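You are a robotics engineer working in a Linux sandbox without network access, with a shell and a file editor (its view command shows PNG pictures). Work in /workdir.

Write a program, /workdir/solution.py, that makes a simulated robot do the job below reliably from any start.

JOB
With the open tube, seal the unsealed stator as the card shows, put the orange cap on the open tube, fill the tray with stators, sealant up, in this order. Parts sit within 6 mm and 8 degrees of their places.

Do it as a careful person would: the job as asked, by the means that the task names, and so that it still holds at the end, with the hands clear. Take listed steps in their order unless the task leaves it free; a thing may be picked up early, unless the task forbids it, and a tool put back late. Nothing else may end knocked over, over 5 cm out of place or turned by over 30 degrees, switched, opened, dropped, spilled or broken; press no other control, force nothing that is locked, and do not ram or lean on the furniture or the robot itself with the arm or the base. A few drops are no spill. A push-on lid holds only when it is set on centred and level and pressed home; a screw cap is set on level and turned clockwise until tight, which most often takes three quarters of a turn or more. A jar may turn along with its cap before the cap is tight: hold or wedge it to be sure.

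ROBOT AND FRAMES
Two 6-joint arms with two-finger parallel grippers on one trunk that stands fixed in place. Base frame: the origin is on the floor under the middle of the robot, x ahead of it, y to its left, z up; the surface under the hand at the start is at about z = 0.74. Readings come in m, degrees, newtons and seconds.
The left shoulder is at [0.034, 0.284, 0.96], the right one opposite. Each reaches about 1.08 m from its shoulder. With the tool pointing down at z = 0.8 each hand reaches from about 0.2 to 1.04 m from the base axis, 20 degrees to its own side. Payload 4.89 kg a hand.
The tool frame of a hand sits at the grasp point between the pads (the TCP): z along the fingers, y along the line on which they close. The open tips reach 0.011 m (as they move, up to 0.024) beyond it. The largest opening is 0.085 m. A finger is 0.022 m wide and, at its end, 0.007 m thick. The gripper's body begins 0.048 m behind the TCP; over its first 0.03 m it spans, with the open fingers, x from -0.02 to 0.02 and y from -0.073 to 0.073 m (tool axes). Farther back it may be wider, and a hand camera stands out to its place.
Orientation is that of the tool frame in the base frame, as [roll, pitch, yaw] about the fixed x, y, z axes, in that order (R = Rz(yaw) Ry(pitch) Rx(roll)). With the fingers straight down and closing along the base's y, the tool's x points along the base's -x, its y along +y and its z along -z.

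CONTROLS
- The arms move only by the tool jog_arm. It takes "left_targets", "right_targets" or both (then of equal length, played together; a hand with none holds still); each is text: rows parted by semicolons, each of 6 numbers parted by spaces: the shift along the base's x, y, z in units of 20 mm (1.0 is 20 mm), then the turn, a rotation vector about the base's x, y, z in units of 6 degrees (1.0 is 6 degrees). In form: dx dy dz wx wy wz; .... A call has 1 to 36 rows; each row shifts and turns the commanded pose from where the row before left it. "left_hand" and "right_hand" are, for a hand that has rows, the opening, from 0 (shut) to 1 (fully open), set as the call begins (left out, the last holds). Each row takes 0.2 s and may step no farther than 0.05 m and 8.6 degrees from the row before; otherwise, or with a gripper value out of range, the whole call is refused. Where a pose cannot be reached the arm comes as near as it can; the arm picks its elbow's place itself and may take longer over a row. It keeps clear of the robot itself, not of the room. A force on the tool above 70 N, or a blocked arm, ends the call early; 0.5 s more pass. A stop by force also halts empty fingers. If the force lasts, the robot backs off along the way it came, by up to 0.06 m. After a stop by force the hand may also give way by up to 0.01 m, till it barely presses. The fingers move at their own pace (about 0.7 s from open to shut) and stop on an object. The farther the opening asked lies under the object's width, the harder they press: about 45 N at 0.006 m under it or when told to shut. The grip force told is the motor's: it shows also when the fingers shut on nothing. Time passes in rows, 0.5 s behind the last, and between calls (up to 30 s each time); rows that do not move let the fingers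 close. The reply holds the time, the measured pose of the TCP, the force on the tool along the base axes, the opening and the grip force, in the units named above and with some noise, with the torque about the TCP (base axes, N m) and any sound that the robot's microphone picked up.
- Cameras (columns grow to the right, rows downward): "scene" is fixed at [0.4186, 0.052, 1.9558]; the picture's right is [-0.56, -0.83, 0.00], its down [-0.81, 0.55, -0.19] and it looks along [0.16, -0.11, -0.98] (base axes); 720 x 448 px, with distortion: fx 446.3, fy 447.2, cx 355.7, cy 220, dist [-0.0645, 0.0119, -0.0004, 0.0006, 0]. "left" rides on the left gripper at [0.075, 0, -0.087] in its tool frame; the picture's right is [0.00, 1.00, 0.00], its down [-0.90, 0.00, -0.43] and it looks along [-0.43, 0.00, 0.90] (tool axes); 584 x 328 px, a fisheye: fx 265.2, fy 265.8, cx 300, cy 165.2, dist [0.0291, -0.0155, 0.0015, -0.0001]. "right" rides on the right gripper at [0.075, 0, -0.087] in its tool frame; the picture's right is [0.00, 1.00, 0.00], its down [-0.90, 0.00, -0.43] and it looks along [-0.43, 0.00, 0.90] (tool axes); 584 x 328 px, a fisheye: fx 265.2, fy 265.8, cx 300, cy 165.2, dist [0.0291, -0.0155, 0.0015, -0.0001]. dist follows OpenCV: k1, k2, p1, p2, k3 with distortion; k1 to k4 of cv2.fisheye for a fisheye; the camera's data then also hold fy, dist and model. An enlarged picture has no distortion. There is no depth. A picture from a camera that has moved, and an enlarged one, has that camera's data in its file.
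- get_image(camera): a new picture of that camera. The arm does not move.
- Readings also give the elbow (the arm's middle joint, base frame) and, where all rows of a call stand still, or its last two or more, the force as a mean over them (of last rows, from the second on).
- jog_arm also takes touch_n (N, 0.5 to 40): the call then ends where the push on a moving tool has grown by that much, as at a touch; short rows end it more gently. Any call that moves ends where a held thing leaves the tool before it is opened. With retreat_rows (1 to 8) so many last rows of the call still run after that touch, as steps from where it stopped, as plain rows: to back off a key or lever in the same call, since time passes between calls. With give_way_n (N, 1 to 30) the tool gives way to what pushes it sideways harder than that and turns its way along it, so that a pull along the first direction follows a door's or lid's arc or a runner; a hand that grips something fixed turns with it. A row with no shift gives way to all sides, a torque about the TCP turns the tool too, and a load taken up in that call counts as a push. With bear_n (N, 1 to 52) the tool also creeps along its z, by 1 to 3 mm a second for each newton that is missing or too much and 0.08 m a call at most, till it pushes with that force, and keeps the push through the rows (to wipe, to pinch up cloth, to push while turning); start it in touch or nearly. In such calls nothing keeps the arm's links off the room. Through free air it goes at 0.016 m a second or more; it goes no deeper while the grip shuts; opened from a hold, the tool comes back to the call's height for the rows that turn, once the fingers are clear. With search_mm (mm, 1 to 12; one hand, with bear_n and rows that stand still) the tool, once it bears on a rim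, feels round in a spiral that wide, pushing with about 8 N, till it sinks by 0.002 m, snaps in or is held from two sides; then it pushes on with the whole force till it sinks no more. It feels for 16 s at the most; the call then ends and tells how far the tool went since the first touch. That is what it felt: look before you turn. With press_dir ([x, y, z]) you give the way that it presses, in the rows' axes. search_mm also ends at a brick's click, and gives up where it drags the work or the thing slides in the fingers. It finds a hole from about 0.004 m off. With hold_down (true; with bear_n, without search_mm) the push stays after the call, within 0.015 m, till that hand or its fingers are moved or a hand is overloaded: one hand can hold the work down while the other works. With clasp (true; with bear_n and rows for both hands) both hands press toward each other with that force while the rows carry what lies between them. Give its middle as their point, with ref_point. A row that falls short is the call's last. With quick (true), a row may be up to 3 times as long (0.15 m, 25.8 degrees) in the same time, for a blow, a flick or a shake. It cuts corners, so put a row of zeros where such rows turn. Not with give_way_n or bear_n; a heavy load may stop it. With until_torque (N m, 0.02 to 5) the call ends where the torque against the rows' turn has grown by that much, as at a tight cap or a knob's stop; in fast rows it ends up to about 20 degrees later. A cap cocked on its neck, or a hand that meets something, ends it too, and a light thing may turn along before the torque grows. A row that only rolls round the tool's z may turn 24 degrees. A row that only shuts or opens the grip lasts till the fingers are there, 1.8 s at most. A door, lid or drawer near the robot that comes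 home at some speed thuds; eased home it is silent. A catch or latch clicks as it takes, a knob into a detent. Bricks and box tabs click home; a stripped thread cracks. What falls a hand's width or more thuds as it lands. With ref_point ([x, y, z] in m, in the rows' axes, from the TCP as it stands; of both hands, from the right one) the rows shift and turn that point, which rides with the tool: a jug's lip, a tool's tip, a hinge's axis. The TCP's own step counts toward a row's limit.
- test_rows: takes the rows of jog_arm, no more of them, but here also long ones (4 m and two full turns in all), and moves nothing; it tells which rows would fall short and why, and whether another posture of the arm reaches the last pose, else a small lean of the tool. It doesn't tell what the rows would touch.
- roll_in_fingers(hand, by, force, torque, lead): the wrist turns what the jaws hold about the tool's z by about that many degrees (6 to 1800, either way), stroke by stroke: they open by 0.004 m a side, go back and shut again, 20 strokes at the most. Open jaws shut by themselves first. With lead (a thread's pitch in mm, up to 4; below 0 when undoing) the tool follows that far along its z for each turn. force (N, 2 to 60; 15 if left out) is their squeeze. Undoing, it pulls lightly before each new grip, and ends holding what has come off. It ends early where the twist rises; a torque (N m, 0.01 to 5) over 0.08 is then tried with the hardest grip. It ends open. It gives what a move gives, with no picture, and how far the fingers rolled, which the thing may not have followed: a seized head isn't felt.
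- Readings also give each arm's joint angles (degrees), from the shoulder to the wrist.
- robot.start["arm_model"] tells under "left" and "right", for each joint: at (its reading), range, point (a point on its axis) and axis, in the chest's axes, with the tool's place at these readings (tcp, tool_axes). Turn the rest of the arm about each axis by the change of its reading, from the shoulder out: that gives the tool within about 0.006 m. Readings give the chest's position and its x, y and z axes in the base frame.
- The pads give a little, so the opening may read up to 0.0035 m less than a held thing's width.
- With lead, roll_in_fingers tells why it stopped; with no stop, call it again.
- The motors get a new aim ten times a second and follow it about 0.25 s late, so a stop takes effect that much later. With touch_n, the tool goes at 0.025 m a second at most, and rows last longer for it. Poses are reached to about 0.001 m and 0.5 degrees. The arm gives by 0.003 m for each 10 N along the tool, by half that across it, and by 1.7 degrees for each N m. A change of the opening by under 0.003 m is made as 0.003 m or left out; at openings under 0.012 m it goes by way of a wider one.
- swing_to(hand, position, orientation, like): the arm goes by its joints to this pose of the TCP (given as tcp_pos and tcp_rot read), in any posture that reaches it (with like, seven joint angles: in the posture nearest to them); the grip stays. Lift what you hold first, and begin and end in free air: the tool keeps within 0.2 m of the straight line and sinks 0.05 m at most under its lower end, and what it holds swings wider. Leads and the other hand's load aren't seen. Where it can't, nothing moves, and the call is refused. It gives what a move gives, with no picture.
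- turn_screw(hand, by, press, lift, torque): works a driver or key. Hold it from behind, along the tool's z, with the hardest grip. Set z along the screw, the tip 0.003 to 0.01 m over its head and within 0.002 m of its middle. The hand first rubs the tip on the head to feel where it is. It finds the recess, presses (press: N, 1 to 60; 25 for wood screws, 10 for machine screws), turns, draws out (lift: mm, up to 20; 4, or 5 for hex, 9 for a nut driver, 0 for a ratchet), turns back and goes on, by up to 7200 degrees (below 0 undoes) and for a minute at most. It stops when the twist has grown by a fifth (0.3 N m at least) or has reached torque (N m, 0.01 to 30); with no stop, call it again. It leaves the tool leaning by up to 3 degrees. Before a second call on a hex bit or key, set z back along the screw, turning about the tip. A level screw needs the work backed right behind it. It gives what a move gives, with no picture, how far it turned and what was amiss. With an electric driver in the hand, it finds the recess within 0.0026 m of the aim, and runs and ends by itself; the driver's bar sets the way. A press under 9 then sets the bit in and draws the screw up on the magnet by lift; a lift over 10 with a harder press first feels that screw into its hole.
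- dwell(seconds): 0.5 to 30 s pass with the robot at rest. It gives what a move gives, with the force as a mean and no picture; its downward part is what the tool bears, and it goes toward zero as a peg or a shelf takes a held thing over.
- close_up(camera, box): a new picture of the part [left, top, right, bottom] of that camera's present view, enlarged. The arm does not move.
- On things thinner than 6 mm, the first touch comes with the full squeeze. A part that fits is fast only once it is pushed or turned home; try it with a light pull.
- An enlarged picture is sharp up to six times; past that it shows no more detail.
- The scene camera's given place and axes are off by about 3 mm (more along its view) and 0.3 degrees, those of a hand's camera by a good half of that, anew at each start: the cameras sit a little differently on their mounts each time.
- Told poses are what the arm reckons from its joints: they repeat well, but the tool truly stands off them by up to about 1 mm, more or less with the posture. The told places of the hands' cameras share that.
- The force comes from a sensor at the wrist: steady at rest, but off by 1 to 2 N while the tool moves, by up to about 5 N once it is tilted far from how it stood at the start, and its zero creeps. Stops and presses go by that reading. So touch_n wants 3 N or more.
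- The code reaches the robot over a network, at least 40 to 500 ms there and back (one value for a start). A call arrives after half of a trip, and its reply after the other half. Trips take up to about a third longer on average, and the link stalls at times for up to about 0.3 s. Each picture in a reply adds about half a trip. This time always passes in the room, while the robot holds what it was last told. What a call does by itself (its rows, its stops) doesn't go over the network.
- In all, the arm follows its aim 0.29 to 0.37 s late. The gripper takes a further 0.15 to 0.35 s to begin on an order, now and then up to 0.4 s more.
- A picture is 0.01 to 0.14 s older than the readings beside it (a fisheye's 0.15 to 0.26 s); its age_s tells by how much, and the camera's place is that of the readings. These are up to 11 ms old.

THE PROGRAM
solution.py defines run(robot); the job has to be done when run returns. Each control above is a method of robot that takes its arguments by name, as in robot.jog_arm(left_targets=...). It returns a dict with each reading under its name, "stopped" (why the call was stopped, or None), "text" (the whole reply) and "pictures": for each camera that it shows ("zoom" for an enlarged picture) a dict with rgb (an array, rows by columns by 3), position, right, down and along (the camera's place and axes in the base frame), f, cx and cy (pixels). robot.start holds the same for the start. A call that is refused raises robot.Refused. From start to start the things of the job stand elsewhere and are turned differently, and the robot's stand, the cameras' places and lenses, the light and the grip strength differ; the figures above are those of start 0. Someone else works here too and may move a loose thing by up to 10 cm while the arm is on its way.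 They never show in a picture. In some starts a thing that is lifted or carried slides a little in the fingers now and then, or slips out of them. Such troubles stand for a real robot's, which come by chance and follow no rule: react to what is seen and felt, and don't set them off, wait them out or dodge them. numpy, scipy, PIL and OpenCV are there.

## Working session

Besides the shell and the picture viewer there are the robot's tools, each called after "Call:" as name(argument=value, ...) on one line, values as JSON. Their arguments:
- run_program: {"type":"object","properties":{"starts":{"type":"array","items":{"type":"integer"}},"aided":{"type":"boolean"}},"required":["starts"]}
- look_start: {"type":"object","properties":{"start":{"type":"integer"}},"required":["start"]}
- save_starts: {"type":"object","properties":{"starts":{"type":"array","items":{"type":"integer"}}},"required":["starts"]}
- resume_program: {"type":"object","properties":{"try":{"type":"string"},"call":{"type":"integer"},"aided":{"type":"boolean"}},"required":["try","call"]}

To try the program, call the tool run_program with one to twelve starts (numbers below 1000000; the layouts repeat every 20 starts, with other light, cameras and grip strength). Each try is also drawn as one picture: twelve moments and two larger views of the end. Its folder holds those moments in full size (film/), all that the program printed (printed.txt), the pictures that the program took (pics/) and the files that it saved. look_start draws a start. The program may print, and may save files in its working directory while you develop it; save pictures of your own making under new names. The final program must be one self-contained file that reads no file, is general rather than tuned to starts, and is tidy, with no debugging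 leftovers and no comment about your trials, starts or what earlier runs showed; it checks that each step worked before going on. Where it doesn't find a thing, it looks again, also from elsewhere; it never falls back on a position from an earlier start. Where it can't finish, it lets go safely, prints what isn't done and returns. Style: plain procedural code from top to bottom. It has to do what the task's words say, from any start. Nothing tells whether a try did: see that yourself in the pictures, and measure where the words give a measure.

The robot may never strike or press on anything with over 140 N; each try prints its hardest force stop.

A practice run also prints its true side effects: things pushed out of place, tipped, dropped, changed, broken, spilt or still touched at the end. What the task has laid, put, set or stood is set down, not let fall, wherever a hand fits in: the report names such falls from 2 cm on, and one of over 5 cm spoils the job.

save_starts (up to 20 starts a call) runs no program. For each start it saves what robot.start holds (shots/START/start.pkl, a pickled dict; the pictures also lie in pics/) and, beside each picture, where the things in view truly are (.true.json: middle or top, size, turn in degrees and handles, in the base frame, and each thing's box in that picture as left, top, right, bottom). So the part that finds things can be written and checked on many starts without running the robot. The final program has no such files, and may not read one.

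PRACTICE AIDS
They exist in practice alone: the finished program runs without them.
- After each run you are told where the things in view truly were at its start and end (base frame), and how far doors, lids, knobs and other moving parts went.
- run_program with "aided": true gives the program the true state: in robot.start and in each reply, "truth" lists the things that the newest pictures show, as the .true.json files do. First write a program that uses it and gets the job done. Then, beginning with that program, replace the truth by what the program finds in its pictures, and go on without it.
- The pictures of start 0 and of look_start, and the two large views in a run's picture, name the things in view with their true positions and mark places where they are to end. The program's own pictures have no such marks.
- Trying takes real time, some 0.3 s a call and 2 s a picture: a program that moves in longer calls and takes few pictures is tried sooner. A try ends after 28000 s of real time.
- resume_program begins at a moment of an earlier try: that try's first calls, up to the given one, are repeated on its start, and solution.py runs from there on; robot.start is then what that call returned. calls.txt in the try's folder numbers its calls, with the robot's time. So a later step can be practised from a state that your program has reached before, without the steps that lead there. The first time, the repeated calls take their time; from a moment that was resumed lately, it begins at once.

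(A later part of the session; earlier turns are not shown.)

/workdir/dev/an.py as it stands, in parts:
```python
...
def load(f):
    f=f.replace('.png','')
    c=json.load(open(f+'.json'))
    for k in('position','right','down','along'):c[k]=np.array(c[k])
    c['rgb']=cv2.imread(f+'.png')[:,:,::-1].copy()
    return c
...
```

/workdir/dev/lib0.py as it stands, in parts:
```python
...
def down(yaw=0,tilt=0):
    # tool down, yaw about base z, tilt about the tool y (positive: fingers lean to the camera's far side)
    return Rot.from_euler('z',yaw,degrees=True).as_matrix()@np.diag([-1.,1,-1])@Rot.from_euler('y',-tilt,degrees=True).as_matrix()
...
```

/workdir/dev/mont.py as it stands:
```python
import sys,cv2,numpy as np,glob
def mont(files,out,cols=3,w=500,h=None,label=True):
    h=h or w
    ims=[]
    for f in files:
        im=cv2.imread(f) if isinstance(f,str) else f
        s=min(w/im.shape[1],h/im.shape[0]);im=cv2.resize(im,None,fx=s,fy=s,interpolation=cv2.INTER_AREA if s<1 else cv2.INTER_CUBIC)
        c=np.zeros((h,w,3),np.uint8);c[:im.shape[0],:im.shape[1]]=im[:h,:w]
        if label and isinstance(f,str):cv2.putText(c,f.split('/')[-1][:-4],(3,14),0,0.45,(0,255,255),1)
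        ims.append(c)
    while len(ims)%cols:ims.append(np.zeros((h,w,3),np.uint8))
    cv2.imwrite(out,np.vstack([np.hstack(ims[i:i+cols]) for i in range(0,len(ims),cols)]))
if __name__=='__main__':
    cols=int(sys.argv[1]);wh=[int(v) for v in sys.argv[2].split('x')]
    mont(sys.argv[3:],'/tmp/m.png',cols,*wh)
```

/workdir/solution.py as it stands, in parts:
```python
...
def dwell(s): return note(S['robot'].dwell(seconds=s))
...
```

```bash
cd /workdir; python dev/mont.py 3 480x480 runs/012_start1/pics/062_zoom.png runs/013_start1/pics/072_zoom.png runs/014_start1/pics/065_zoom.png runs/015_start1/pics/039_zoom.png runs/016_start1/pics/038_zoom.png runs/018_start1/pics/058_zoom.png; tail -32 runs/018_start1/solution.py
```

```text
    n,l,st,_=cv2.connectedComponentsWithStats(m)
    if not (l[-3]>0).any(): return None
    k=np.bincount(l[-3][l[-3]>0]).argmax();m=l==k
    ys=np.where(m.any(1))[0];wd=np.array([np.ptp(np.where(m[y])[0])+1 for y in ys])
    s=(tip-c['position'])@c['along']/c['f']*1000
    u=proj(c,tip)[0]
    d=wd[ys<u[1]+2].max()*s
    return round(float(d),2),round(float(d**3*np.pi/6),1),round(float((u[1]-ys[0])*s),2)
def setup(robot):
    begin(robot)
    S['tip']=np.array([0.5044,-0.1536,0.7725])
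    c=S['c']=np.array([0.50285,-0.2289,0.7406]);yaw=np.degrees(np.arctan2(0.0312,-0.0241))-112.5
    S['P']=lambda r,a,z:c+np.array([r*np.cos(np.radians(a+yaw)),r*np.sin(np.radians(a+yaw)),z])/1000
    S['cur']=S['tip'].copy()
    to(S['tip']+[0,0,.005]);S['home']=S['cur'].copy()
    return [S['P'](*s) for s in SPOTS]
def to(p,n=2,**k):
    shift('left',p-S['cur'],n,**k);S['cur']=p.copy()
def lk(tag):
    r=zoom('left',S['cur'],0.018);print(tag,S['r']['clock'],S['r']['left_gripper_force'],beadsize(r['pictures']['zoom'],S['cur']))
def run(robot):
    sp=setup(robot)
    grip('left',.0223,1);grip('left',.0269,1);lk('formed')
    p=S['P'](20.5,-33.4-11,22.5)
    to(p+[0,0,.012],3);to(p+[0,0,-.0005],2);dwell(3);rep('left')
    to(p+[0,0,.012],1);zoom('right',sp[0],0.02)
    to(sp[2]+[0,0,.012],3);to(sp[2]+[0,0,.0025],2);dwell(2)
    grip('left',.0238,1);rep('left')
    for i in range(11):
        zoom('right',sp[2],0.02)
    grip('left',.0269,1);rep('left')
    to(sp[2]+[0,0,.02],1);to(S['home'],3);lk('after');zoom('right',sp[0],0.02)
```

View /tmp/m.png

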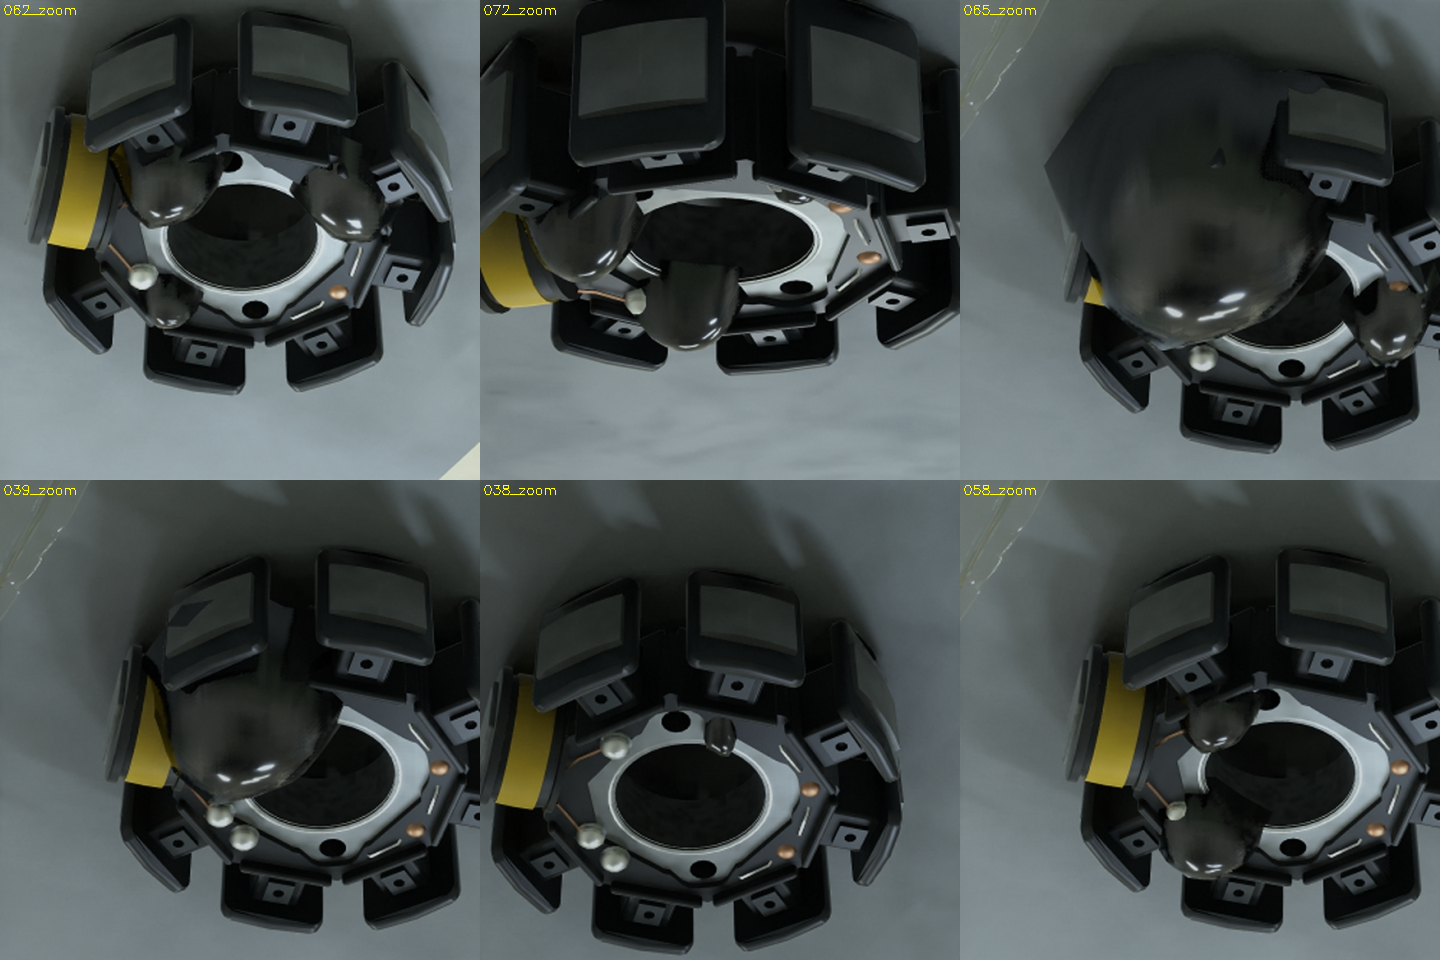

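```bash
cd /workdir; stat -c '%y %n' runs/022_start*/solution.py runs/022_start*/printed.txt runs/022_start*/film; cat > dev/kin.py <<'E'
import sys;sys.path.insert(0,'/workdir/dev')
from lib0 import *
from scipy.optimize import least_squares
M=pickle.load(open('/workdir/shots/1/start.pkl','rb'))['arm_model']
def fk(h,q):
    m=M[h];R=np.eye(3);t=np.zeros(3);pts=[]
    for a,p,ax,v in zip(m['at'],m['point'],m['axis'],q):
        p=np.array(p);pts.append(R@p+t+[0,0,.96])
        Q=Rot.from_rotvec(np.array(ax)*np.radians(v-a)).as_matrix()
        t=t+R@(p-Q@p);R=R@Q
    return R@np.array(m['tcp'])+t+[0,0,.96],R@np.array(m['tool_axes']).T,np.array(pts)
def ik(h,p,R,q0):
    def f(q):
        a,B,_=fk(h,q);return np.r_[(a-p)*5,Rot.from_matrix(B@R.T).as_rotvec(),(q[2])*1e-3]
    r=least_squares(f,q0,x_scale=50,method='lm')
    return r.x,np.abs(r.fun).max()
def path(h,poses,n=6):
    q=np.array(M[h]['at'],float);p0,R0,_=fk(h,q);out=[]
    for p,R in poses:
        w=Rot.from_matrix(R@R0.T).as_rotvec();qs=[];low=9
        for s in np.linspace(0,1,n+1)[1:]:
            q,e=ik(h,p0+(p-p0)*s,Rot.from_rotvec(w*s).as_matrix()@R0,q);qs.append(q);low=min(low,fk(h,q)[2][4:,2].min())
        rg=np.array(M[h]['range']);mg=np.delete(np.minimum(np.array(qs)-rg[:,0],rg[:,1]-np.array(qs)).min(0),2)
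        out.append((q.round(0),round(e,4),round(low,3),round(mg.min()),fk(h,q)[2]));p0,R0=p,R
    return out
def layout(k):
    T={}
    for c in('scene','left','right'):
        for t in json.load(open(f'/workdir/shots/{k}/pics/000_{c}.true.json'))['things']:T[(t['name'],tuple(t['centre']))]=t
    return list(T.values())
E
cat > /tmp/a.py <<'E'
import sys;sys.path.insert(0,'/workdir/dev')
from kin import *
from scipy.optimize import linear_sum_assignment as lsa
for k in range(20):
    L=layout(k);g=lambda n:[np.array(t['centre'][:2]) for t in L if t['name']==n]
    st=pickle.load(open(f'/workdir/shots/{k}/start.pkl','rb'))
    tr=g('batch stator tray')[0];P=[tr+[a,b] for a in(-.12,0,.12) for b in(-.165,-.055,.055,.165)]
    B=np.array([[.06,.42]]*6+[[.06,-.42]]*6);D=np.linalg.norm(B[:,None]-np.array(P)[None],axis=2)
    i,j=lsa(D**8)
    s=np.array(g('taped stator'));ds=np.minimum(np.linalg.norm(s-B[0],axis=1),np.linalg.norm(s-B[-1],axis=1))
    print(k,tr,'pocket %.3f'%D[i,j].max(),'stator %.3f %.3f'%(ds.min(),ds.max()),len(s),(s-tr).min(0),(s-tr).max(0),g('open tube'),g('unsealed stator'),g('orange cap'),st['chest position'],st['arm_model']['left']['point'][0])
E
python /tmp/a.py | sed 's/array//g'
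```

```text
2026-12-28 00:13:59.301466602 +0000 runs/022_start0/solution.py
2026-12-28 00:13:57.014012846 +0000 runs/022_start2/solution.py
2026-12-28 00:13:57.247132543 +0000 runs/022_start3/solution.py
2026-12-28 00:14:54.108248143 +0000 runs/022_start0/printed.txt
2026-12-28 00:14:42.238024344 +0000 runs/022_start2/printed.txt
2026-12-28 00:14:10.730023015 +0000 runs/022_start3/printed.txt
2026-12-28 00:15:07.790025422 +0000 runs/022_start0/film
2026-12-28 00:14:55.234024892 +0000 runs/022_start2/film
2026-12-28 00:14:28.386023760 +0000 runs/022_start3/film
0 [ 0.71 -0.13] pocket 0.861 stator 0.395 0.821 11 [-0.268 -0.486] [0.144 0.496] [([ 0.429, -0.012])] [([ 0.441, -0.189])] [([ 0.396, -0.318])] [-0.0001, 0.0, 0.9601] [0.06, 0.42, 0.0]
1 [ 0.76 -0.13] pocket 0.906 stator 0.445 0.880 11 [-0.259 -0.476] [0.18  0.508] [([ 0.486, -0.065])] [([ 0.505, -0.228])] [([ 0.442, -0.369])] [0.0, 0.0001, 0.96] [0.06, 0.42, 0.0]
2 [ 0.71 -0.03] pocket 0.865 stator 0.396 0.871 11 [-0.261 -0.518] [0.22 0.5 ] [([0.455, 0.099])] [([ 0.449, -0.102])] [([ 0.476, -0.208])] [-0.0001, 0.0001, 0.9601] [0.06, 0.42, 0.0]
3 [ 0.76 -0.08] pocket 0.933 stator 0.470 0.866 11 [-0.265 -0.519] [0.146 0.566] [([0.496, 0.051])] [([ 0.487, -0.155])] [([ 0.525, -0.256])] [0.0, 0.0001, 0.96] [0.06, 0.42, 0.0]
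4 [ 0.66 -0.08] pocket 0.846 stator 0.328 0.743 11 [-0.276 -0.464] [0.126 0.538] [([0.406, 0.021])] [([ 0.412, -0.129])] [([ 0.436, -0.285])] [-0.0, 0.0001, 0.9598] [0.06, 0.42, 0.0]
5 [ 0.76 -0.08] pocket 0.933 stator 0.460 0.842 11 [-0.267 -0.493] [0.142 0.506] [([0.514, 0.086])] [([ 0.457, -0.104])] [([ 0.482, -0.219])] [0.0001, 0.0001, 0.9599] [0.06, 0.42, 0.0]
6 [ 0.66 -0.03] pocket 0.821 stator 0.320 0.695 11 [-0.284 -0.452] [0.093 0.5  ] [([0.41 , 0.069])] [([ 0.403, -0.126])] [([ 0.353, -0.233])] [-0.0001, -0.0, 0.96] [0.06, 0.42, 0.0]
7 [ 0.61 -0.13] pocket 0.773 stator 0.283 0.685 11 [-0.278 -0.488] [0.133 0.476] [([0.34 , 0.035])] [([ 0.348, -0.18 ])] [([ 0.396, -0.267])] [-0.0, -0.0, 0.9601] [0.06, 0.42, 0.0]
8 [0.76 0.02] pocket 0.906 stator 0.398 0.802 11 [-0.308 -0.532] [0.102 0.512] [([0.472, 0.139])] [([ 0.49 , -0.016])] [([ 0.442, -0.167])] [0.0, 0.0, 0.96] [0.06, 0.42, 0.0]
9 [ 0.76 -0.13] pocket 0.906 stator 0.422 0.821 11 [-0.294 -0.48 ] [0.084 0.552] [([ 0.512, -0.038])] [([ 0.475, -0.209])] [([ 0.471, -0.343])] [0.0002, 0.0001, 0.9597] [0.06, 0.42, 0.0]
10 [ 0.76 -0.08] pocket 0.933 stator 0.449 0.856 11 [-0.272 -0.525] [0.133 0.549] [([0.467, 0.065])] [([ 0.482, -0.117])] [([ 0.458, -0.242])] [0.0001, -0.0, 0.9598] [0.06, 0.42, 0.0]
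11 [ 0.71 -0.08] pocket 0.889 stator 0.384 0.798 11 [-0.268 -0.514] [0.126 0.512] [([0.465, 0.062])] [([ 0.429, -0.094])] [([ 0.481, -0.245])] [0.0001, 0.0, 0.96] [0.06, 0.42, 0.0]
12 [ 0.71 -0.13] pocket 0.861 stator 0.398 0.832 11 [-0.257 -0.508] [0.175 0.521] [([0.426, 0.008])] [([ 0.433, -0.204])] [([ 0.409, -0.299])] [0.0001, 0.0001, 0.9599] [0.06, 0.42, 0.0]
13 [ 0.71 -0.03] pocket 0.865 stator 0.381 0.739 11 [-0.273 -0.484] [0.089 0.514] [([0.43 , 0.095])] [([ 0.446, -0.094])] [([ 0.4  , -0.211])] [0.0, 0.0001, 0.9599] [0.06, 0.42, 0.0]
14 [ 0.66 -0.08] pocket 0.846 stator 0.329 0.725 11 [-0.271 -0.499] [0.125 0.547] [([0.401, 0.059])] [([ 0.385, -0.12 ])] [([ 0.399, -0.248])] [0.0001, 0.0001, 0.9599] [0.06, 0.42, 0.0]
15 [ 0.71 -0.08] pocket 0.889 stator 0.344 0.826 11 [-0.306 -0.465] [0.159 0.519] [([0.457, 0.067])] [([ 0.461, -0.132])] [([ 0.475, -0.24 ])] [0.0001, 0.0, 0.96] [0.06, 0.42, 0.0]
16 [ 0.66 -0.13] pocket 0.816 stator 0.356 0.784 11 [-0.264 -0.462] [0.151 0.5  ] [([0.431, 0.009])] [([ 0.392, -0.171])] [([ 0.42 , -0.298])] [0.0, -0.0001, 0.9598] [0.06, 0.42, 0.0]
17 [0.71 0.02] pocket 0.861 stator 0.398 0.792 11 [-0.259 -0.496] [0.138 0.501] [([0.437, 0.172])] [([0.436, 0.004])] [([ 0.448, -0.135])] [0.0002, 0.0, 0.9601] [0.06, 0.42, 0.0]
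18 [ 0.76 -0.18] pocket 0.928 stator 0.479 0.908 11 [-0.279 -0.478] [0.192 0.519] [([ 0.479, -0.048])] [([ 0.484, -0.21 ])] [([ 0.513, -0.353])] [0.0, -0.0002, 0.9601] [0.06, 0.42, 0.0]
19 [ 0.66 -0.03] pocket 0.821 stator 0.342 0.731 11 [-0.273 -0.463] [0.129 0.49 ] [([0.422, 0.09 ])] [([ 0.395, -0.102])] [([ 0.438, -0.218])] [-0.0, -0.0, 0.9599] [0.06, 0.42, 0.0]
```

```bash
cd /workdir; cat > /tmp/a.py <<'E'
import sys;sys.path.insert(0,'/workdir/dev')
from kin import *
for T in ([.34,.035],[.514,.086],[.437,.172],[.486,-.065]):
  for yaw in (45,60,75,90):
    p=np.r_[T,.766]
    o=path('left',[(p+[0,0,.1],down(90,10)),(p,down(90,10)),(p+[0,0,.11],down(90,10)),(p+[0,0,.11],down(yaw,10)),(p+[0,0,.11],down(yaw,-74)),(p+[0,0,.07],down(yaw,-74))])
    print(T,yaw,o[-1][:4],min(x[3] for x in o),o[-1][4][4])
print('seal')
for T in ([.348,-.18],[.505,-.228],[.436,.004],[.49,-.016]):
  for yaw in (0,30):
    R=down(yaw,22);p=np.r_[T,.762]-R@[.0656,0,.0628]
    o=path('left',[(p+[0,0,.1],R),(p,R)]);print(T,yaw,o[-1][:4],o[-1][4][4],o[-1][4][6])
  R=down(120,20);al=R@np.array([-.43,0,.903]);p=np.r_[T,.762]-al*.33-R@np.array([.075,0,-.087])
  o=path('right',[(p+[0,0,.1],down(60,10)),(p,R)]);print('  R',o[-1][:4],p,o[-1][4][4],o[-1][4][6])
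E
python /tmp/a.py | sed 's/array//g;s/np.float64//g'
```

```text
[0.34, 0.035] 45 (([ 11.,  31.,   0., 116.,  85.,  37.,  22.]), (0.0), (0.875), 48) 40 [0.4835 0.3328 0.9918]
[0.34, 0.035] 60 (([  7.,  27.,   0., 128., 101.,  28.,  33.]), (0.0), (0.875), 36) 32 [0.413  0.3698 0.9833]
[0.34, 0.035] 75 (([  4.,  26.,   0., 142., 136.,  19.,  56.]), (0.0), (0.875), 22) 22 [0.326  0.3928 0.9568]
[0.34, 0.035] 90 (([  4.,  46.,   0., 151., 209.,  16., 103.]), (0.0), (0.875), 12) 11 [0.2509 0.4007 0.8808]
[0.514, 0.086] 45 (([ 3., 45.,  0., 88., 66., 44., 17.]), (0.0), (0.875), 67) 54 [0.6462 0.3796 0.9945]
[0.514, 0.086] 60 (([ -0.,  39.,   0., 101.,  80.,  34.,  25.]), (0.0), (0.875), 63) 54 [0.5804 0.4144 0.9895]
[0.514, 0.086] 75 (([ -3.,  34.,   0., 115., 102.,  24.,  41.]), (0.0), (0.875), 49) 46 [0.4997 0.4343 0.9755]
[0.514, 0.086] 90 (([ -4.,  36.,   0., 129., 151.,  17.,  75.]), (0.0), (0.875), 34) 34 [0.4081 0.4383 0.9272]
[0.437, 0.172] 45 (([ -5.,  36.,   0., 105.,  72.,  52.,  13.]), (0.0), (0.875), 59) 35 [0.5548 0.4597 0.9964]
[0.437, 0.172] 60 (([-10.,  32.,   0., 115.,  81.,  43.,  18.]), (0.0), (0.875), 49) 36 [0.4907 0.4912 0.9941]
[0.437, 0.172] 75 (([-15.,  27.,   0., 127.,  93.,  33.,  26.]), (0.0), (0.875), 37) 33 [0.4164 0.5068 0.9893]
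[0.437, 0.172] 90 (([-18.,  23.,   0., 139., 115.,  24.,  40.]), (0.0), (0.875), 25) 23 [0.3331 0.5039 0.9768]
[0.486, -0.065] 45 (([17., 47.,  0., 84., 73., 32., 27.]), (0.0), (0.875), 65) 45 [0.6378 0.2362 0.988 ]
[0.486, -0.065] 60 (([ 15.,  41.,   0., 101., 100.,  22.,  46.]), (0.0), (0.875), 63) 45 [0.5635 0.2783 0.9698]
[0.486, -0.065] 75 (([ 14.,  43.,   0., 115., 155.,  16.,  87.]), (0.0), (0.875), 48) 45 [0.4804 0.3072 0.9081]
[0.486, -0.065] 90 (([ 15.,  52.,   0., 118., 212.,  22., 134.]), (0.0), (0.836), 41) 41 [0.447  0.3095 0.8359]
seal
[0.348, -0.18] 0 (([ 57.,  35.,   0.,  97., 145., 108.,  55.]), (0.0), (0.976), 62) [ 0.3471 -0.0286  1.0475] [ 0.3321 -0.18    0.9765]
[0.348, -0.18] 30 (([ 57.,  36.,   0.,  92., 129., 112.,  87.]), (0.0), (0.976), 58) [ 0.355  -0.0541  1.0674] [ 0.3342 -0.188   0.9765]
  R (([ -12.,   -8.,    0.,  128.,  106.,   75., -134.]), (0.0), (1.071), 36) [ 0.4155 -0.2969  0.9374] [ 0.3351 -0.4723  1.1886] [ 0.4398 -0.339   1.0708]
[0.505, -0.228] 0 (([ 49.,  48.,   0.,  74., 136., 106.,  47.]), (0.0), (0.976), 64) [ 0.4832 -0.0716  1.0434] [ 0.4891 -0.228   0.9765]
[0.505, -0.228] 30 (([ 50.,  49.,   0.,  67., 121., 112.,  79.]), (0.0), (0.976), 58) [ 0.4908 -0.0964  1.0619] [ 0.4912 -0.236   0.9765]
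  R (([ -14.,   13.,    0.,  105.,  104.,   76., -135.]), (0.0), (1.071), 40) [ 0.5725 -0.3449  0.9374] [ 0.4897 -0.5172  1.1892] [ 0.5968 -0.387   1.0708]
[0.436, 0.004] 0 (([ 37.,  24.,   0., 118., 160., 103.,  35.]), (0.0), (0.976), 46) [0.3843 0.1627 1.0387] [0.4201 0.004  0.9765]
[0.436, 0.004] 30 (([ 39.,  24.,   0., 114., 146., 111.,  68.]), (0.0), (0.976), 50) [0.3936 0.1383 1.0551] [ 0.4222 -0.004   0.9765]
  R (([  11.,   12.,    0.,  109.,  114.,   71., -110.]), (0.0), (1.071), 54) [ 0.5035 -0.1129  0.9374] [ 0.4729 -0.3289  1.1763] [ 0.5278 -0.155   1.0708]
[0.49, -0.016] 0 (([ 36.,  29.,   0., 110., 157., 103.,  34.]), (0.0), (0.976), 54) [0.4337 0.1426 1.0381] [ 0.4741 -0.016   0.9765]
[0.49, -0.016] 30 (([ 37.,  29.,   0., 105., 144., 110.,  66.]), (0.0), (0.976), 59) [0.4426 0.1182 1.0539] [ 0.4762 -0.024   0.9765]
  R (([   8.,   17.,    0.,  102.,  111.,   71., -113.]), (0.0), (1.071), 60) [ 0.5575 -0.1329  0.9374] [ 0.5195 -0.3448  1.1781] [ 0.5818 -0.175   1.0708]
```

```bash
mkdir -p /workdir/dev/parts; cd /workdir/dev; cat > parts/p1.py <<'E'
from types import SimpleNamespace

import cv2
import numpy as np
from scipy.optimize import least_squares, linear_sum_assignment, minimize
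from scipy.spatial.transform import Rotation

HANDS = ("left", "right")
UP = np.array([0.0, 0.0, 1.0])
OPEN = 0.085
STILL = "0 0 0 0 0 0"

world = SimpleNamespace()


def attitude(yaw, tilt=0.0):
    """Tool axes: fingers down, turned by yaw, leaning away from the hand's camera by tilt."""
    return Rotation.from_euler("ZY", [yaw, 180 - tilt], degrees=True).as_matrix()


def heading(angle):
    return np.array([np.cos(np.radians(angle)), np.sin(np.radians(angle)), 0.0])


def bearing(vector):
    return np.degrees(np.arctan2(vector[1], vector[0]))


def wrap(angle, around=0.0, period=360.0):
    return around + (angle - around + period / 2) % period - period / 2


def reading(hand, name):
    return np.array(world.readings[f"{hand}_{name}"], float)


def tool(hand):
    axes = Rotation.from_euler("xyz", reading(hand, "tcp_rot"), degrees=True).as_matrix()
    return reading(hand, "tcp_pos"), axes


def stance(hand):
    """Yaw and tilt of the tool; the yaw counts whole turns of the wrist."""
    axes, joints = tool(hand)[1], reading(hand, "joint angles")
    twist = joints[6] - joints[0] if hand == "left" else joints[0] - joints[6]
    yaw = wrap(bearing(axes[:, 1]) - 90, twist)
    return yaw, np.degrees(np.arctan2(axes[:, 2] @ heading(yaw), -axes[2, 2]))


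def jog(hand, rows, opening=None, **guards):
    """Play the rows; tell whether they ran to their end."""
    if opening is not None:
        guards[f"{hand}_hand"] = float(np.clip(opening / OPEN, 0, 1))
    world.readings = world.robot.jog_arm(**{f"{hand}_targets": ";".join(rows)}, **guards)
    return not world.readings["stopped"]


def row(shift, turn=(0.0, 0.0, 0.0)):
    return " ".join(f"{v:.5f}" for v in np.r_[np.divide(shift, 0.02), np.degrees(turn) / 6])


def move(hand, place, yaw=None, tilt=None, opening=None, step=0.04, **guards):
    """Take the TCP straight to a place, and let it settle; tell whether nothing stopped it."""
    start, axes = tool(hand)
    first = np.array(stance(hand))
    last = np.array([first[0] if yaw is None else yaw, first[1] if tilt is None else tilt])
    count = int(max(np.linalg.norm(place - start) / step, np.linalg.norm(last - first) / 7)) + 1
    rows = []
    for share in np.linspace(0, 1, count + 1)[1:]:
        following = attitude(*(first + share * (last - first)))
        rows.append(row((place - start) / count, Rotation.from_matrix(following @ axes.T).as_rotvec()))
        axes = following
    rows += [STILL] * 2
    return all(jog(hand, rows[i:i + 36], opening, **guards) for i in range(0, len(rows), 36))


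def grip(hand, opening):
    jog(hand, [STILL], opening)


def pause(seconds):
    world.readings = world.robot.dwell(seconds=seconds)


def project(view, points):
    """Pixels at which a picture shows points of the base frame."""
    x, y, z = np.moveaxis((points - view["position"]) @ view["axes"], -1, 0)
    radius = np.hypot(x, y) + 1e-12
    if view.get("model") == "fisheye":
        angle = np.arctan2(radius, z)
        scale = angle * np.polyval([*view["dist"][::-1], 1], angle ** 2) / radius
    else:
        scale = 1 / np.maximum(z, 1e-6)
    return np.stack([view["f"] * x * scale + view["cx"], view.get("fy", view["f"]) * y * scale + view["cy"]], -1)


def as_view(picture):
    return dict(picture, position=np.array(picture["position"], float),
                axes=np.column_stack([picture["right"], picture["down"], picture["along"]]))
E
cat > g1.py <<'E'
LOG=[]
import pickle
def rec(tag,r):
    LOG.append((tag,r.get('truth'),world.readings['clock']));return r
def full(h,tag): return rec(tag,world.robot.get_image(camera=h))
def camnow(h):
    v=as_view(world.robot.start['pictures'][h]);p0,R0=world.p0[h];p,R=tool(h);D=R@R0.T
    v['position']=p+D@(v['position']-p0);v['axes']=D@v['axes'];return v
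def zoom(h,P,rad,tag):
    v=camnow(h);u=project(v,P);s=v['f']*rad/np.linalg.norm(P-v['position']);H,W=v['rgb'].shape[:2]
    return rec(tag,world.robot.close_up(camera=h,box=[int(max(0,u[0]-s)),int(max(0,u[1]-s)),int(min(W,u[0]+s)),int(min(H,u[1]+s))]))
def tr(name,r=None): return [t for t in (r or world.robot.start)['truth'] if t['name']==name]
def cam_at(h,P,yaw,tilt): return move(h,np.array(P)-attitude(yaw,tilt)@[.075,0,-.087],yaw,tilt)
def ex(tag,h):
    r=world.readings;e=[l for l in r['text'].split('\n') if not l.startswith(('left','right','chest','clock'))]
    TXT.append(f"{r['clock']} {tag} {r[h+'_tcp_pos']} F{r[h+'_wrist_force']} M{r[h+'_moment']} w{r[h+'_width']} g{r[h+'_gripper_force']} {e}")
TXT=[]
def run(robot):
    try: go(robot)
    finally:
        pickle.dump(LOG,open('log.pkl','wb'));open('log.txt','w').write('\n'.join(TXT))
def go(robot):
    world.robot=robot;world.readings=robot.start;world.p0={h:tool(h) for h in HANDS}
    T={}
    def add(r):
        for t in r['truth']:T[t['name'],tuple(t['centre'])]=t
    for x in (.74,.48):
        for h,y in (('left',.27),('right',-.37)):
            cam_at(h,[x,y,1.16],0,-25);ex('survey',h);add(full(h,'survey'))
    g=lambda n:[t for t in T.values() if t['name']==n]
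    tray=np.array(g('batch stator tray')[0]['centre'])
    move('left',np.array([.45,.45,1.0]),0,0)
    cam_at('right',[tray[0]-.1,tray[1],1.14],0,-10);ex('trayview','right');full('right','tray');zoom('right',tray,.27,'trayz')
    s=np.array(g('unsealed stator')[0]['centre'])
    move('right',s+[0,0,.11],0,0);zoom('right',s,.06,'unsealed')
    c=np.array(g('orange cap')[0]['centre'])
    cam_at('right',c+[0,0,.2],0,-10);zoom('right',c,.04,'cap')
    move('right',np.array([.45,-.5,1.0]),0,0)
    t=g('open tube')[0];c=np.array(t['centre'])
    move('left',c+[0,0,.15],t['yaw']+180,0);full('left','tubefull');zoom('left',c+heading(t['yaw'])*.02,.075,'tube')
    move('left',np.array([.45,.45,1.0]),0,0)
    S=g('taped stator')+g('unsealed stator')
    P=[tray+[a,b,0] for a in(-.12,0,.12) for b in(-.165,-.055,.055,.165)]
    B={'left':np.array([.06,.42,.75]),'right':np.array([.06,-.42,.75])}
    hs=['left' if s['centre'][1]>tray[1]+.15 else 'right' for s in S]
    i,j=linear_sum_assignment(np.array([[np.linalg.norm(p-B[h])**8 for p in P] for h in hs]))
    for h in HANDS:
        for a,b in zip(i,j):
            if hs[a]!=h: continue
            c=np.array(S[a]['centre']);p=P[b];out=bearing(c-B[h])
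            tilt=10 if max(np.linalg.norm(c-B[h]),np.linalg.norm(p-B[h]))>.87 else 0
            move(h,np.r_[c[:2],.87],out,tilt,opening=OPEN);ex('hover',h)
            r=zoom(h,c,.06,'stator')
            q=min([t for t in r['truth'] if 'stator' in t['name'] and 'tray' not in t['name']],key=lambda t:np.linalg.norm(t['centre']-c),default=None)
            if q is None or np.linalg.norm(q['centre']-c)>.005: TXT.append(f'MOVED {c} {q}')
            if q is None or np.linalg.norm(q['centre']-c)>.105: continue
            c=np.array(q['centre']);yaw=wrap(q['yaw'],out,45)
            move(h,np.r_[c[:2],.795],yaw,tilt);move(h,np.r_[c[:2],.768],step=.005,touch_n=5);ex('at',h)
            grip(h,0);ex('grip',h)
            move(h,np.r_[c[:2],.815]);ex('lift',h)
            move(h,np.r_[p[:2],.815],0,tilt);ex('carry',h)
            if a%2 or reading(h,'width')<.07:
                r=zoom(h,np.r_[p[:2],.80],.06,'held');TXT.append(str([(t['centre'],t['tilt']) for t in r['truth'] if np.linalg.norm(t['centre']-p)<.06 and 'tray' not in t['name']]))
            move(h,np.r_[p[:2],.769],step=.005,touch_n=4);ex('down',h)
            grip(h,OPEN);move(h,np.r_[p[:2],.87]);ex('up',h)
            if a%4==0:zoom(h,p,.06,'placed')
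        move(h,np.array([.45,.5 if h=='left' else -.5,1.0]),0,0)
    cam_at('right',[tray[0]-.1,tray[1],1.14],0,-10);full('right','end')
E
cat parts/p1.py g1.py > ../solution.py
```

```text
(no output)
```

Call:
run_program(starts=[23,27,38,24,28,37,45,46], aided=true)

```text
start 23: the program ran to its end; ended at 269 s after 154 calls; force stops 0; side effects: none; picture: runs/027_start23/film.png
truly, at the start (base frame, m): open tube middle [0.496, 0.051, 0.75], turned -80.0 degrees; unsealed stator middle [0.487, -0.155, 0.753], turned -94.0 degrees; taped stator middle [0.517, 0.279, 0.753], turned 64.0 degrees; taped stator middle [0.644, 0.216, 0.753], turned -84.0 degrees; taped stator middle [0.906, 0.233, 0.753], turned 61.0 degrees; taped stator middle [0.615, 0.486, 0.753], turned -20.0 degrees; taped stator middle [0.662, 0.336, 0.753], turned -40.0 degrees; taped stator middle [0.855, 0.406, 0.753], turned 88.0 degrees; taped stator middle [0.625, -0.418, 0.753], turned 130.0 degrees; taped stator middle [0.811, -0.385, 0.753], turned 104.0 degrees; taped stator middle [0.838, -0.536, 0.753], turned -93.0 degrees; taped stator middle [0.495, -0.599, 0.753], turned -95.0 degrees; taped stator middle [0.668, -0.544, 0.753], turned -112.0 degrees; orange cap middle [0.525, -0.256, 0.76], turned -84.0 degrees; batch stator tray middle [0.76, -0.08, 0.758], turned 0.0 degrees
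truly, at the end (base frame, m): open tube middle [0.496, 0.051, 0.75], turned -80.0 degrees; unsealed stator middle [0.64, -0.135, 0.754], turned -135.0 degrees; taped stator middle [0.641, 0.08, 0.754], turned 90.0 degrees; taped stator middle [0.639, -0.029, 0.754], turned -45.0 degrees; taped stator middle [0.759, 0.081, 0.754], turned 90.0 degrees; taped stator middle [0.759, -0.028, 0.754], turned -45.0 degrees; taped stator middle [0.88, -0.027, 0.754], turned -45.0 degrees; taped stator middle [0.879, 0.081, 0.754], turned 89.0 degrees; taped stator middle [0.641, -0.246, 0.754], turned 135.0 degrees; taped stator middle [0.761, -0.245, 0.754], turned 91.0 degrees; taped stator middle [0.76, -0.137, 0.754], turned -89.0 degrees; taped stator middle [0.492, -0.599, 0.753], turned -98.0 degrees; taped stator middle [0.88, -0.245, 0.754], turned -90.0 degrees; yellow plug middle [0.485, 0.58, 0.746], turned 90.0 degrees; batch stator tray middle [0.762, -0.082, 0.758], turned 0.0 degrees; green plug middle [0.55, 0.59, 0.746], turned 90.0 degrees

start 27: the program ran to its end; ended at 280 s after 155 calls; force stops 0; side effects: none; picture: runs/027_start27/film.png
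truly, at the start (base frame, m): open tube middle [0.34, 0.035, 0.75], turned -75.0 degrees; unsealed stator middle [0.348, -0.18, 0.753], turned 48.0 degrees; taped stator middle [0.332, 0.181, 0.753], turned -89.0 degrees; taped stator middle [0.492, 0.156, 0.753], turned 4.0 degrees; taped stator middle [0.667, 0.18, 0.753], turned -159.0 degrees; taped stator middle [0.374, 0.346, 0.753], turned -74.0 degrees; taped stator middle [0.566, 0.34, 0.753], turned 164.0 degrees; taped stator middle [0.725, 0.307, 0.753], turned -140.0 degrees; taped stator middle [0.342, -0.443, 0.753], turned -104.0 degrees; taped stator middle [0.536, -0.447, 0.753], turned 67.0 degrees; taped stator middle [0.743, -0.469, 0.753], turned 98.0 degrees; taped stator middle [0.374, -0.618, 0.753], turned 173.0 degrees; taped stator middle [0.553, -0.582, 0.753], turned -41.0 degrees; batch stator tray middle [0.61, -0.13, 0.758], turned 0.0 degrees; orange cap middle [0.396, -0.267, 0.76], turned -79.0 degrees
truly, at the end (base frame, m): open tube middle [0.34, 0.035, 0.75], turned -75.0 degrees; unsealed stator middle [0.729, -0.185, 0.754], turned 0.0 degrees; taped stator middle [0.492, 0.033, 0.754], turned -46.0 degrees; taped stator middle [0.491, -0.077, 0.754], turned 45.0 degrees; taped stator middle [0.629, 0.24, 0.753], turned -164.0 degrees; taped stator middle [0.611, -0.077, 0.754], turned -47.0 degrees; taped stator middle [0.493, -0.185, 0.754], turned 180.0 degrees; taped stator middle [0.732, 0.032, 0.754], turned -135.0 degrees; taped stator middle [0.488, -0.295, 0.754], turned -90.0 degrees; taped stator middle [0.528, -0.453, 0.753], turned 67.0 degrees; taped stator middle [0.61, -0.186, 0.754], turned 90.0 degrees; taped stator middle [0.731, -0.295, 0.754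], turned -135.0 degrees; taped stator middle [0.609, -0.294, 0.754], turned -44.0 degrees; white plug middle [0.465, 0.53, 0.746], turned 90.0 degrees; green plug middle [0.4, 0.54, 0.746], turned 90.0 degrees; yellow plug middle [0.335, 0.53, 0.746], turned 90.0 degrees

start 38: the program ran to its end; ended at 277 s after 154 calls; force stops 0; side effects: none; picture: runs/027_start38/film.png
truly, at the start (base frame, m): open tube middle [0.479, -0.048, 0.75], turned -79.0 degrees; unsealed stator middle [0.484, -0.21, 0.753], turned 2.0 degrees; taped stator middle [0.481, 0.118, 0.753], turned 177.0 degrees; taped stator middle [0.588, 0.111, 0.753], turned -95.0 degrees; taped stator middle [0.881, 0.122, 0.753], turned -32.0 degrees; taped stator middle [0.566, 0.339, 0.753], turned 45.0 degrees; taped stator middle [0.706, 0.218, 0.753], turned 154.0 degrees; taped stator middle [0.952, 0.251, 0.753], turned 143.0 degrees; taped stator middle [0.531, -0.509, 0.753], turned -120.0 degrees; taped stator middle [0.653, -0.507, 0.753], turned 8.0 degrees; taped stator middle [0.776, -0.487, 0.753], turned 138.0 degrees; taped stator middle [0.518, -0.658, 0.753], turned -65.0 degrees; taped stator middle [0.718, -0.649, 0.753], turned -155.0 degrees; orange cap middle [0.513, -0.353, 0.76], turned -83.0 degrees; batch stator tray middle [0.76, -0.18, 0.758], turned 0.0 degrees
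truly, at the end (base frame, m): open tube middle [0.479, -0.048, 0.75], turned -79.0 degrees; unsealed stator middle [0.881, -0.123, 0.754], turned -45.0 degrees; taped stator middle [0.761, -0.012, 0.754], turned -135.0 degrees; taped stator middle [0.638, -0.119, 0.754], turned -44.0 degrees; taped stator middle [0.76, -0.12, 0.754], turned 0.0 degrees; taped stator middle [0.642, -0.234, 0.754], turned 44.0 degrees; taped stator middle [0.642, -0.014, 0.754], turned -179.0 degrees; taped stator middle [0.881, -0.014, 0.754], turned 135.0 degrees; taped stator middle [0.761, -0.337, 0.754], turned -91.0 degrees; taped stator middle [0.639, -0.341, 0.754], turned 0.0 degrees; taped stator middle [0.881, -0.342, 0.754], turned 136.0 degrees; taped stator middle [0.538, -0.607, 0.753], turned -66.0 degrees; taped stator middle [0.882, -0.233, 0.754], turned -138.0 degrees; yellow plug middle [0.485, 0.48, 0.746], turned 90.0 degrees; green plug middle [0.55, 0.49, 0.746], turned 90.0 degrees; batch stator tray middle [0.762, -0.174, 0.758], turned 0.0 degrees

start 24: the program ran to its end; ended at 277 s after 154 calls; force stops 0; side effects: none; picture: runs/027_start24/film.png
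truly, at the start (base frame, m): open tube middle [0.406, 0.021, 0.75], turned -80.0 degrees; unsealed stator middle [0.412, -0.129, 0.753], turned -4.0 degrees; taped stator middle [0.424, 0.23, 0.753], turned 31.0 degrees; taped stator middle [0.651, 0.259, 0.753], turned -77.0 degrees; taped stator middle [0.786, 0.262, 0.753], turned 147.0 degrees; taped stator middle [0.384, 0.366, 0.753], turned -65.0 degrees; taped stator middle [0.567, 0.458, 0.753], turned -71.0 degrees; taped stator middle [0.712, 0.387, 0.753], turned -176.0 degrees; taped stator middle [0.415, -0.373, 0.753], turned 91.0 degrees; taped stator middle [0.557, -0.397, 0.753], turned 44.0 degrees; taped stator middle [0.752, -0.432, 0.753], turned 133.0 degrees; taped stator middle [0.466, -0.537, 0.753], turned 126.0 degrees; taped stator middle [0.628, -0.544, 0.753], turned -159.0 degrees; orange cap middle [0.436, -0.285, 0.76], turned -84.0 degrees; batch stator tray middle [0.66, -0.08, 0.758], turned 0.0 degrees; white plug middle [0.515, 0.58, 0.746], turned 90.0 degrees
truly, at the end (base frame, m): open tube middle [0.406, 0.021, 0.75], turned -80.0 degrees; unsealed stator middle [0.54, -0.133, 0.754], turned -44.0 degrees; taped stator middle [0.781, -0.028, 0.754], turned 45.0 degrees; taped stator middle [0.538, -0.023, 0.754], turned -46.0 degrees; taped stator middle [0.661, -0.026, 0.754], turned 179.0 degrees; taped stator middle [0.537, 0.085, 0.754], turned -44.0 degrees; taped stator middle [0.658, 0.086, 0.754], turned -90.0 degrees; taped stator middle [0.781, 0.08, 0.754], turned -180.0 degrees; taped stator middle [0.538, -0.249, 0.754], turned 88.0 degrees; taped stator middle [0.498, -0.399, 0.753], turned 41.0 degrees; taped stator middle [0.66, -0.135, 0.754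], turned 135.0 degrees; taped stator middle [0.78, -0.245, 0.754], turned 135.0 degrees; taped stator middle [0.78, -0.135, 0.754], turned -135.0 degrees; green plug middle [0.45, 0.59, 0.746], turned 90.0 degrees; yellow plug middle [0.385, 0.58, 0.746], turned 90.0 degrees; white plug middle [0.515, 0.58, 0.746], turned 90.0 degrees

start 28: the program ran to its end; ended at 314 s after 154 calls; force stops 0; side effects: pressed on wallx+ with the arm or base; picture: runs/027_start28/film.png
truly, at the start (base frame, m): open tube middle [0.472, 0.139, 0.75], turned -91.0 degrees; unsealed stator middle [0.49, -0.016, 0.753], turned -9.0 degrees; taped stator middle [0.452, 0.353, 0.753], turned -11.0 degrees; taped stator middle [0.675, 0.318, 0.753], turned -103.0 degrees; taped stator middle [0.802, 0.371, 0.753], turned 157.0 degrees; taped stator middle [0.535, 0.532, 0.753], turned 177.0 degrees; taped stator middle [0.564, 0.339, 0.753], turned -14.0 degrees; taped stator middle [0.809, 0.53, 0.753], turned -39.0 degrees; taped stator middle [0.477, -0.244, 0.753], turned 18.0 degrees; taped stator middle [0.594, -0.312, 0.753], turned -4.0 degrees; taped stator middle [0.862, -0.399, 0.753], turned -4.0 degrees; taped stator middle [0.539, -0.512, 0.753], turned -177.0 degrees; taped stator middle [0.736, -0.429, 0.753], turned 100.0 degrees; orange cap middle [0.442, -0.167, 0.76], turned -95.0 degrees; batch stator tray middle [0.76, 0.02, 0.758], turned 0.0 degrees
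truly, at the end (base frame, m): open tube middle [0.472, 0.139, 0.75], turned -91.0 degrees; unsealed stator middle [0.573, -0.06, 0.753], turned -67.0 degrees; taped stator middle [0.928, 0.082, 0.754], turned 3.0 degrees; taped stator middle [0.689, 0.069, 0.754], turned -89.0 degrees; taped stator middle [0.925, 0.192, 0.754], turned -178.0 degrees; taped stator middle [0.809, 0.079, 0.754], turned -180.0 degrees; taped stator middle [0.684, 0.182, 0.754], turned 2.0 degrees; taped stator middle [0.802, 0.184, 0.754], turned -44.0 degrees; taped stator middle [0.699, -0.152, 0.754], turned 1.0 degrees; taped stator middle [0.81, -0.037, 0.754], turned 2.0 degrees; taped stator middle [0.818, -0.145, 0.754], turned 3.0 degrees; taped stator middle [0.539, -0.512, 0.753], turned -177.0 degrees; taped stator middle [0.689, -0.041, 0.754], turned 92.0 degrees; batch stator tray middle [0.809, 0.02, 0.758], turned 3.0 degrees; yellow plug middle [0.485, 0.68, 0.746], turned 90.0 degrees; green plug middle [0.55, 0.69, 0.746], turned 90.0 degrees

start 37: the program ran to its end; ended at 308 s after 155 calls; force stops 0; side effects: none; picture: runs/027_start37/film.png
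truly, at the start (base frame, m): open tube middle [0.437, 0.172, 0.75], turned -84.0 degrees; unsealed stator middle [0.436, 0.004, 0.753], turned -18.0 degrees; taped stator middle [0.451, 0.345, 0.753], turned 137.0 degrees; taped stator middle [0.658, 0.316, 0.753], turned -82.0 degrees; taped stator middle [0.848, 0.336, 0.753], turned -28.0 degrees; taped stator middle [0.454, 0.496, 0.753], turned -71.0 degrees; taped stator middle [0.614, 0.478, 0.753], turned -30.0 degrees; taped stator middle [0.737, 0.521, 0.753], turned 76.0 degrees; taped stator middle [0.758, -0.31, 0.753], turned 52.0 degrees; taped stator middle [0.606, -0.294, 0.753], turned -56.0 degrees; taped stator middle [0.596, -0.465, 0.753], turned 108.0 degrees; taped stator middle [0.484, -0.476, 0.753], turned -173.0 degrees; taped stator middle [0.455, -0.233, 0.753], turned -102.0 degrees; orange cap middle [0.448, -0.135, 0.76], turned -88.0 degrees; batch stator tray middle [0.71, 0.02, 0.758], turned 0.0 degrees
truly, at the end (base frame, m): open tube middle [0.437, 0.172, 0.75], turned -84.0 degrees; unsealed stator middle [0.59, -0.144, 0.754], turned -45.0 degrees; taped stator middle [0.591, 0.181, 0.754], turned 135.0 degrees; taped stator middle [0.591, 0.072, 0.754], turned -91.0 degrees; taped stator middle [0.708, 0.072, 0.754], turned -1.0 degrees; taped stator middle [0.83, 0.072, 0.754], turned -91.0 degrees; taped stator middle [0.711, 0.183, 0.754], turned -45.0 degrees; taped stator middle [0.782, 0.499, 0.753], turned 46.0 degrees; taped stator middle [0.83, -0.038, 0.754], turned 45.0 degrees; taped stator middle [0.711, -0.037, 0.754], turned -90.0 degrees; taped stator middle [0.596, -0.465, 0.753], turned 108.0 degrees; taped stator middle [0.484, -0.476, 0.753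], turned -173.0 degrees; taped stator middle [0.831, -0.146, 0.754], turned -136.0 degrees; batch stator tray middle [0.707, 0.018, 0.758], turned 0.0 degrees; yellow plug middle [0.435, 0.68, 0.746], turned 90.0 degrees; green plug middle [0.5, 0.69, 0.746], turned 90.0 degrees

start 45: the program ran to its end; ended at 272 s after 155 calls; force stops 0; side effects: none; picture: runs/027_start45/film.png
truly, at the start (base frame, m): open tube middle [0.514, 0.086, 0.75], turned -92.0 degrees; unsealed stator middle [0.457, -0.104, 0.753], turned -87.0 degrees; taped stator middle [0.493, 0.252, 0.753], turned 61.0 degrees; taped stator middle [0.642, 0.236, 0.753], turned -89.0 degrees; taped stator middle [0.754, 0.222, 0.753], turned 45.0 degrees; taped stator middle [0.534, 0.404, 0.753], turned 155.0 degrees; taped stator middle [0.7, 0.426, 0.753], turned 168.0 degrees; taped stator middle [0.842, 0.375, 0.753], turned 79.0 degrees; taped stator middle [0.52, -0.403, 0.753], turned 128.0 degrees; taped stator middle [0.649, -0.392, 0.753], turned 42.0 degrees; taped stator middle [0.902, -0.415, 0.753], turned -37.0 degrees; taped stator middle [0.511, -0.573, 0.753], turned 92.0 degrees; taped stator middle [0.752, -0.555, 0.753], turned -169.0 degrees; orange cap middle [0.482, -0.219, 0.76], turned -96.0 degrees; batch stator tray middle [0.76, -0.08, 0.758], turned 0.0 degrees
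truly, at the end (base frame, m): open tube middle [0.514, 0.086, 0.75], turned -92.0 degrees; unsealed stator middle [0.64, -0.135, 0.754], turned -135.0 degrees; taped stator middle [0.643, 0.081, 0.754], turned 89.0 degrees; taped stator middle [0.642, -0.028, 0.754], turned -90.0 degrees; taped stator middle [0.76, 0.082, 0.754], turned 46.0 degrees; taped stator middle [0.761, -0.027, 0.754], turned 136.0 degrees; taped stator middle [0.882, -0.027, 0.754], turned -180.0 degrees; taped stator middle [0.881, 0.082, 0.754], turned 90.0 degrees; taped stator middle [0.47, -0.407, 0.753], turned 158.0 degrees; taped stator middle [0.76, -0.245, 0.754], turned 46.0 degrees; taped stator middle [0.761, -0.135, 0.754], turned -45.0 degrees; taped stator middle [0.881, -0.136, 0.754], turned 91.0 degrees; taped stator middle [0.882, -0.244, 0.754], turned -180.0 degrees; yellow plug middle [0.485, 0.58, 0.746], turned 90.0 degrees; batch stator tray middle [0.762, -0.081, 0.758], turned 0.0 degrees; green plug middle [0.55, 0.59, 0.746], turned 90.0 degrees

start 46: the program ran to its end; ended at 283 s after 154 calls; force stops 0; side effects: none; picture: runs/027_start46/film.png
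truly, at the start (base frame, m): open tube middle [0.41, 0.069, 0.75], turned -96.0 degrees; unsealed stator middle [0.403, -0.126, 0.753], turned -79.0 degrees; taped stator middle [0.395, 0.28, 0.753], turned 133.0 degrees; taped stator middle [0.545, 0.286, 0.753], turned -89.0 degrees; taped stator middle [0.677, 0.311, 0.753], turned 55.0 degrees; taped stator middle [0.422, 0.401, 0.753], turned 105.0 degrees; taped stator middle [0.557, 0.463, 0.753], turned -25.0 degrees; taped stator middle [0.753, 0.47, 0.753], turned -110.0 degrees; taped stator middle [0.495, -0.419, 0.753], turned 8.0 degrees; taped stator middle [0.6, -0.346, 0.753], turned 3.0 degrees; taped stator middle [0.722, -0.38, 0.753], turned -1.0 degrees; taped stator middle [0.376, -0.471, 0.753], turned -45.0 degrees; taped stator middle [0.624, -0.482, 0.753], turned -87.0 degrees; batch stator tray middle [0.66, -0.03, 0.758], turned 0.0 degrees; orange cap middle [0.353, -0.233, 0.76], turned -100.0 degrees; sealing card middle [0.97, -0.061, 0.873], turned -88.0 degrees
truly, at the end (base frame, m): open tube middle [0.41, 0.069, 0.75], turned -96.0 degrees; taped stator middle [0.539, -0.195, 0.754], turned -1.0 degrees; unsealed stator middle [0.54, -0.085, 0.754], turned -135.0 degrees; taped stator middle [0.538, 0.132, 0.754], turned 136.0 degrees; taped stator middle [0.541, 0.028, 0.754], turned -90.0 degrees; taped stator middle [0.781, 0.026, 0.754], turned 46.0 degrees; taped stator middle [0.659, 0.138, 0.754], turned 89.0 degrees; taped stator middle [0.658, 0.026, 0.754], turned -45.0 degrees; taped stator middle [0.781, 0.138, 0.754], turned -134.0 degrees; taped stator middle [0.659, -0.195, 0.754], turned 1.0 degrees; taped stator middle [0.66, -0.083, 0.754], turned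 0.0 degrees; taped stator middle [0.78, -0.194, 0.754], turned -43.0 degrees; taped stator middle [0.78, -0.083, 0.754], turned -90.0 degrees; batch stator tray middle [0.662, -0.027, 0.758], turned 1.0 degrees; green plug middle [0.45, 0.64, 0.746], turned 90.0 degrees; yellow plug middle [0.385, 0.63, 0.746], turned 90.0 degrees
```

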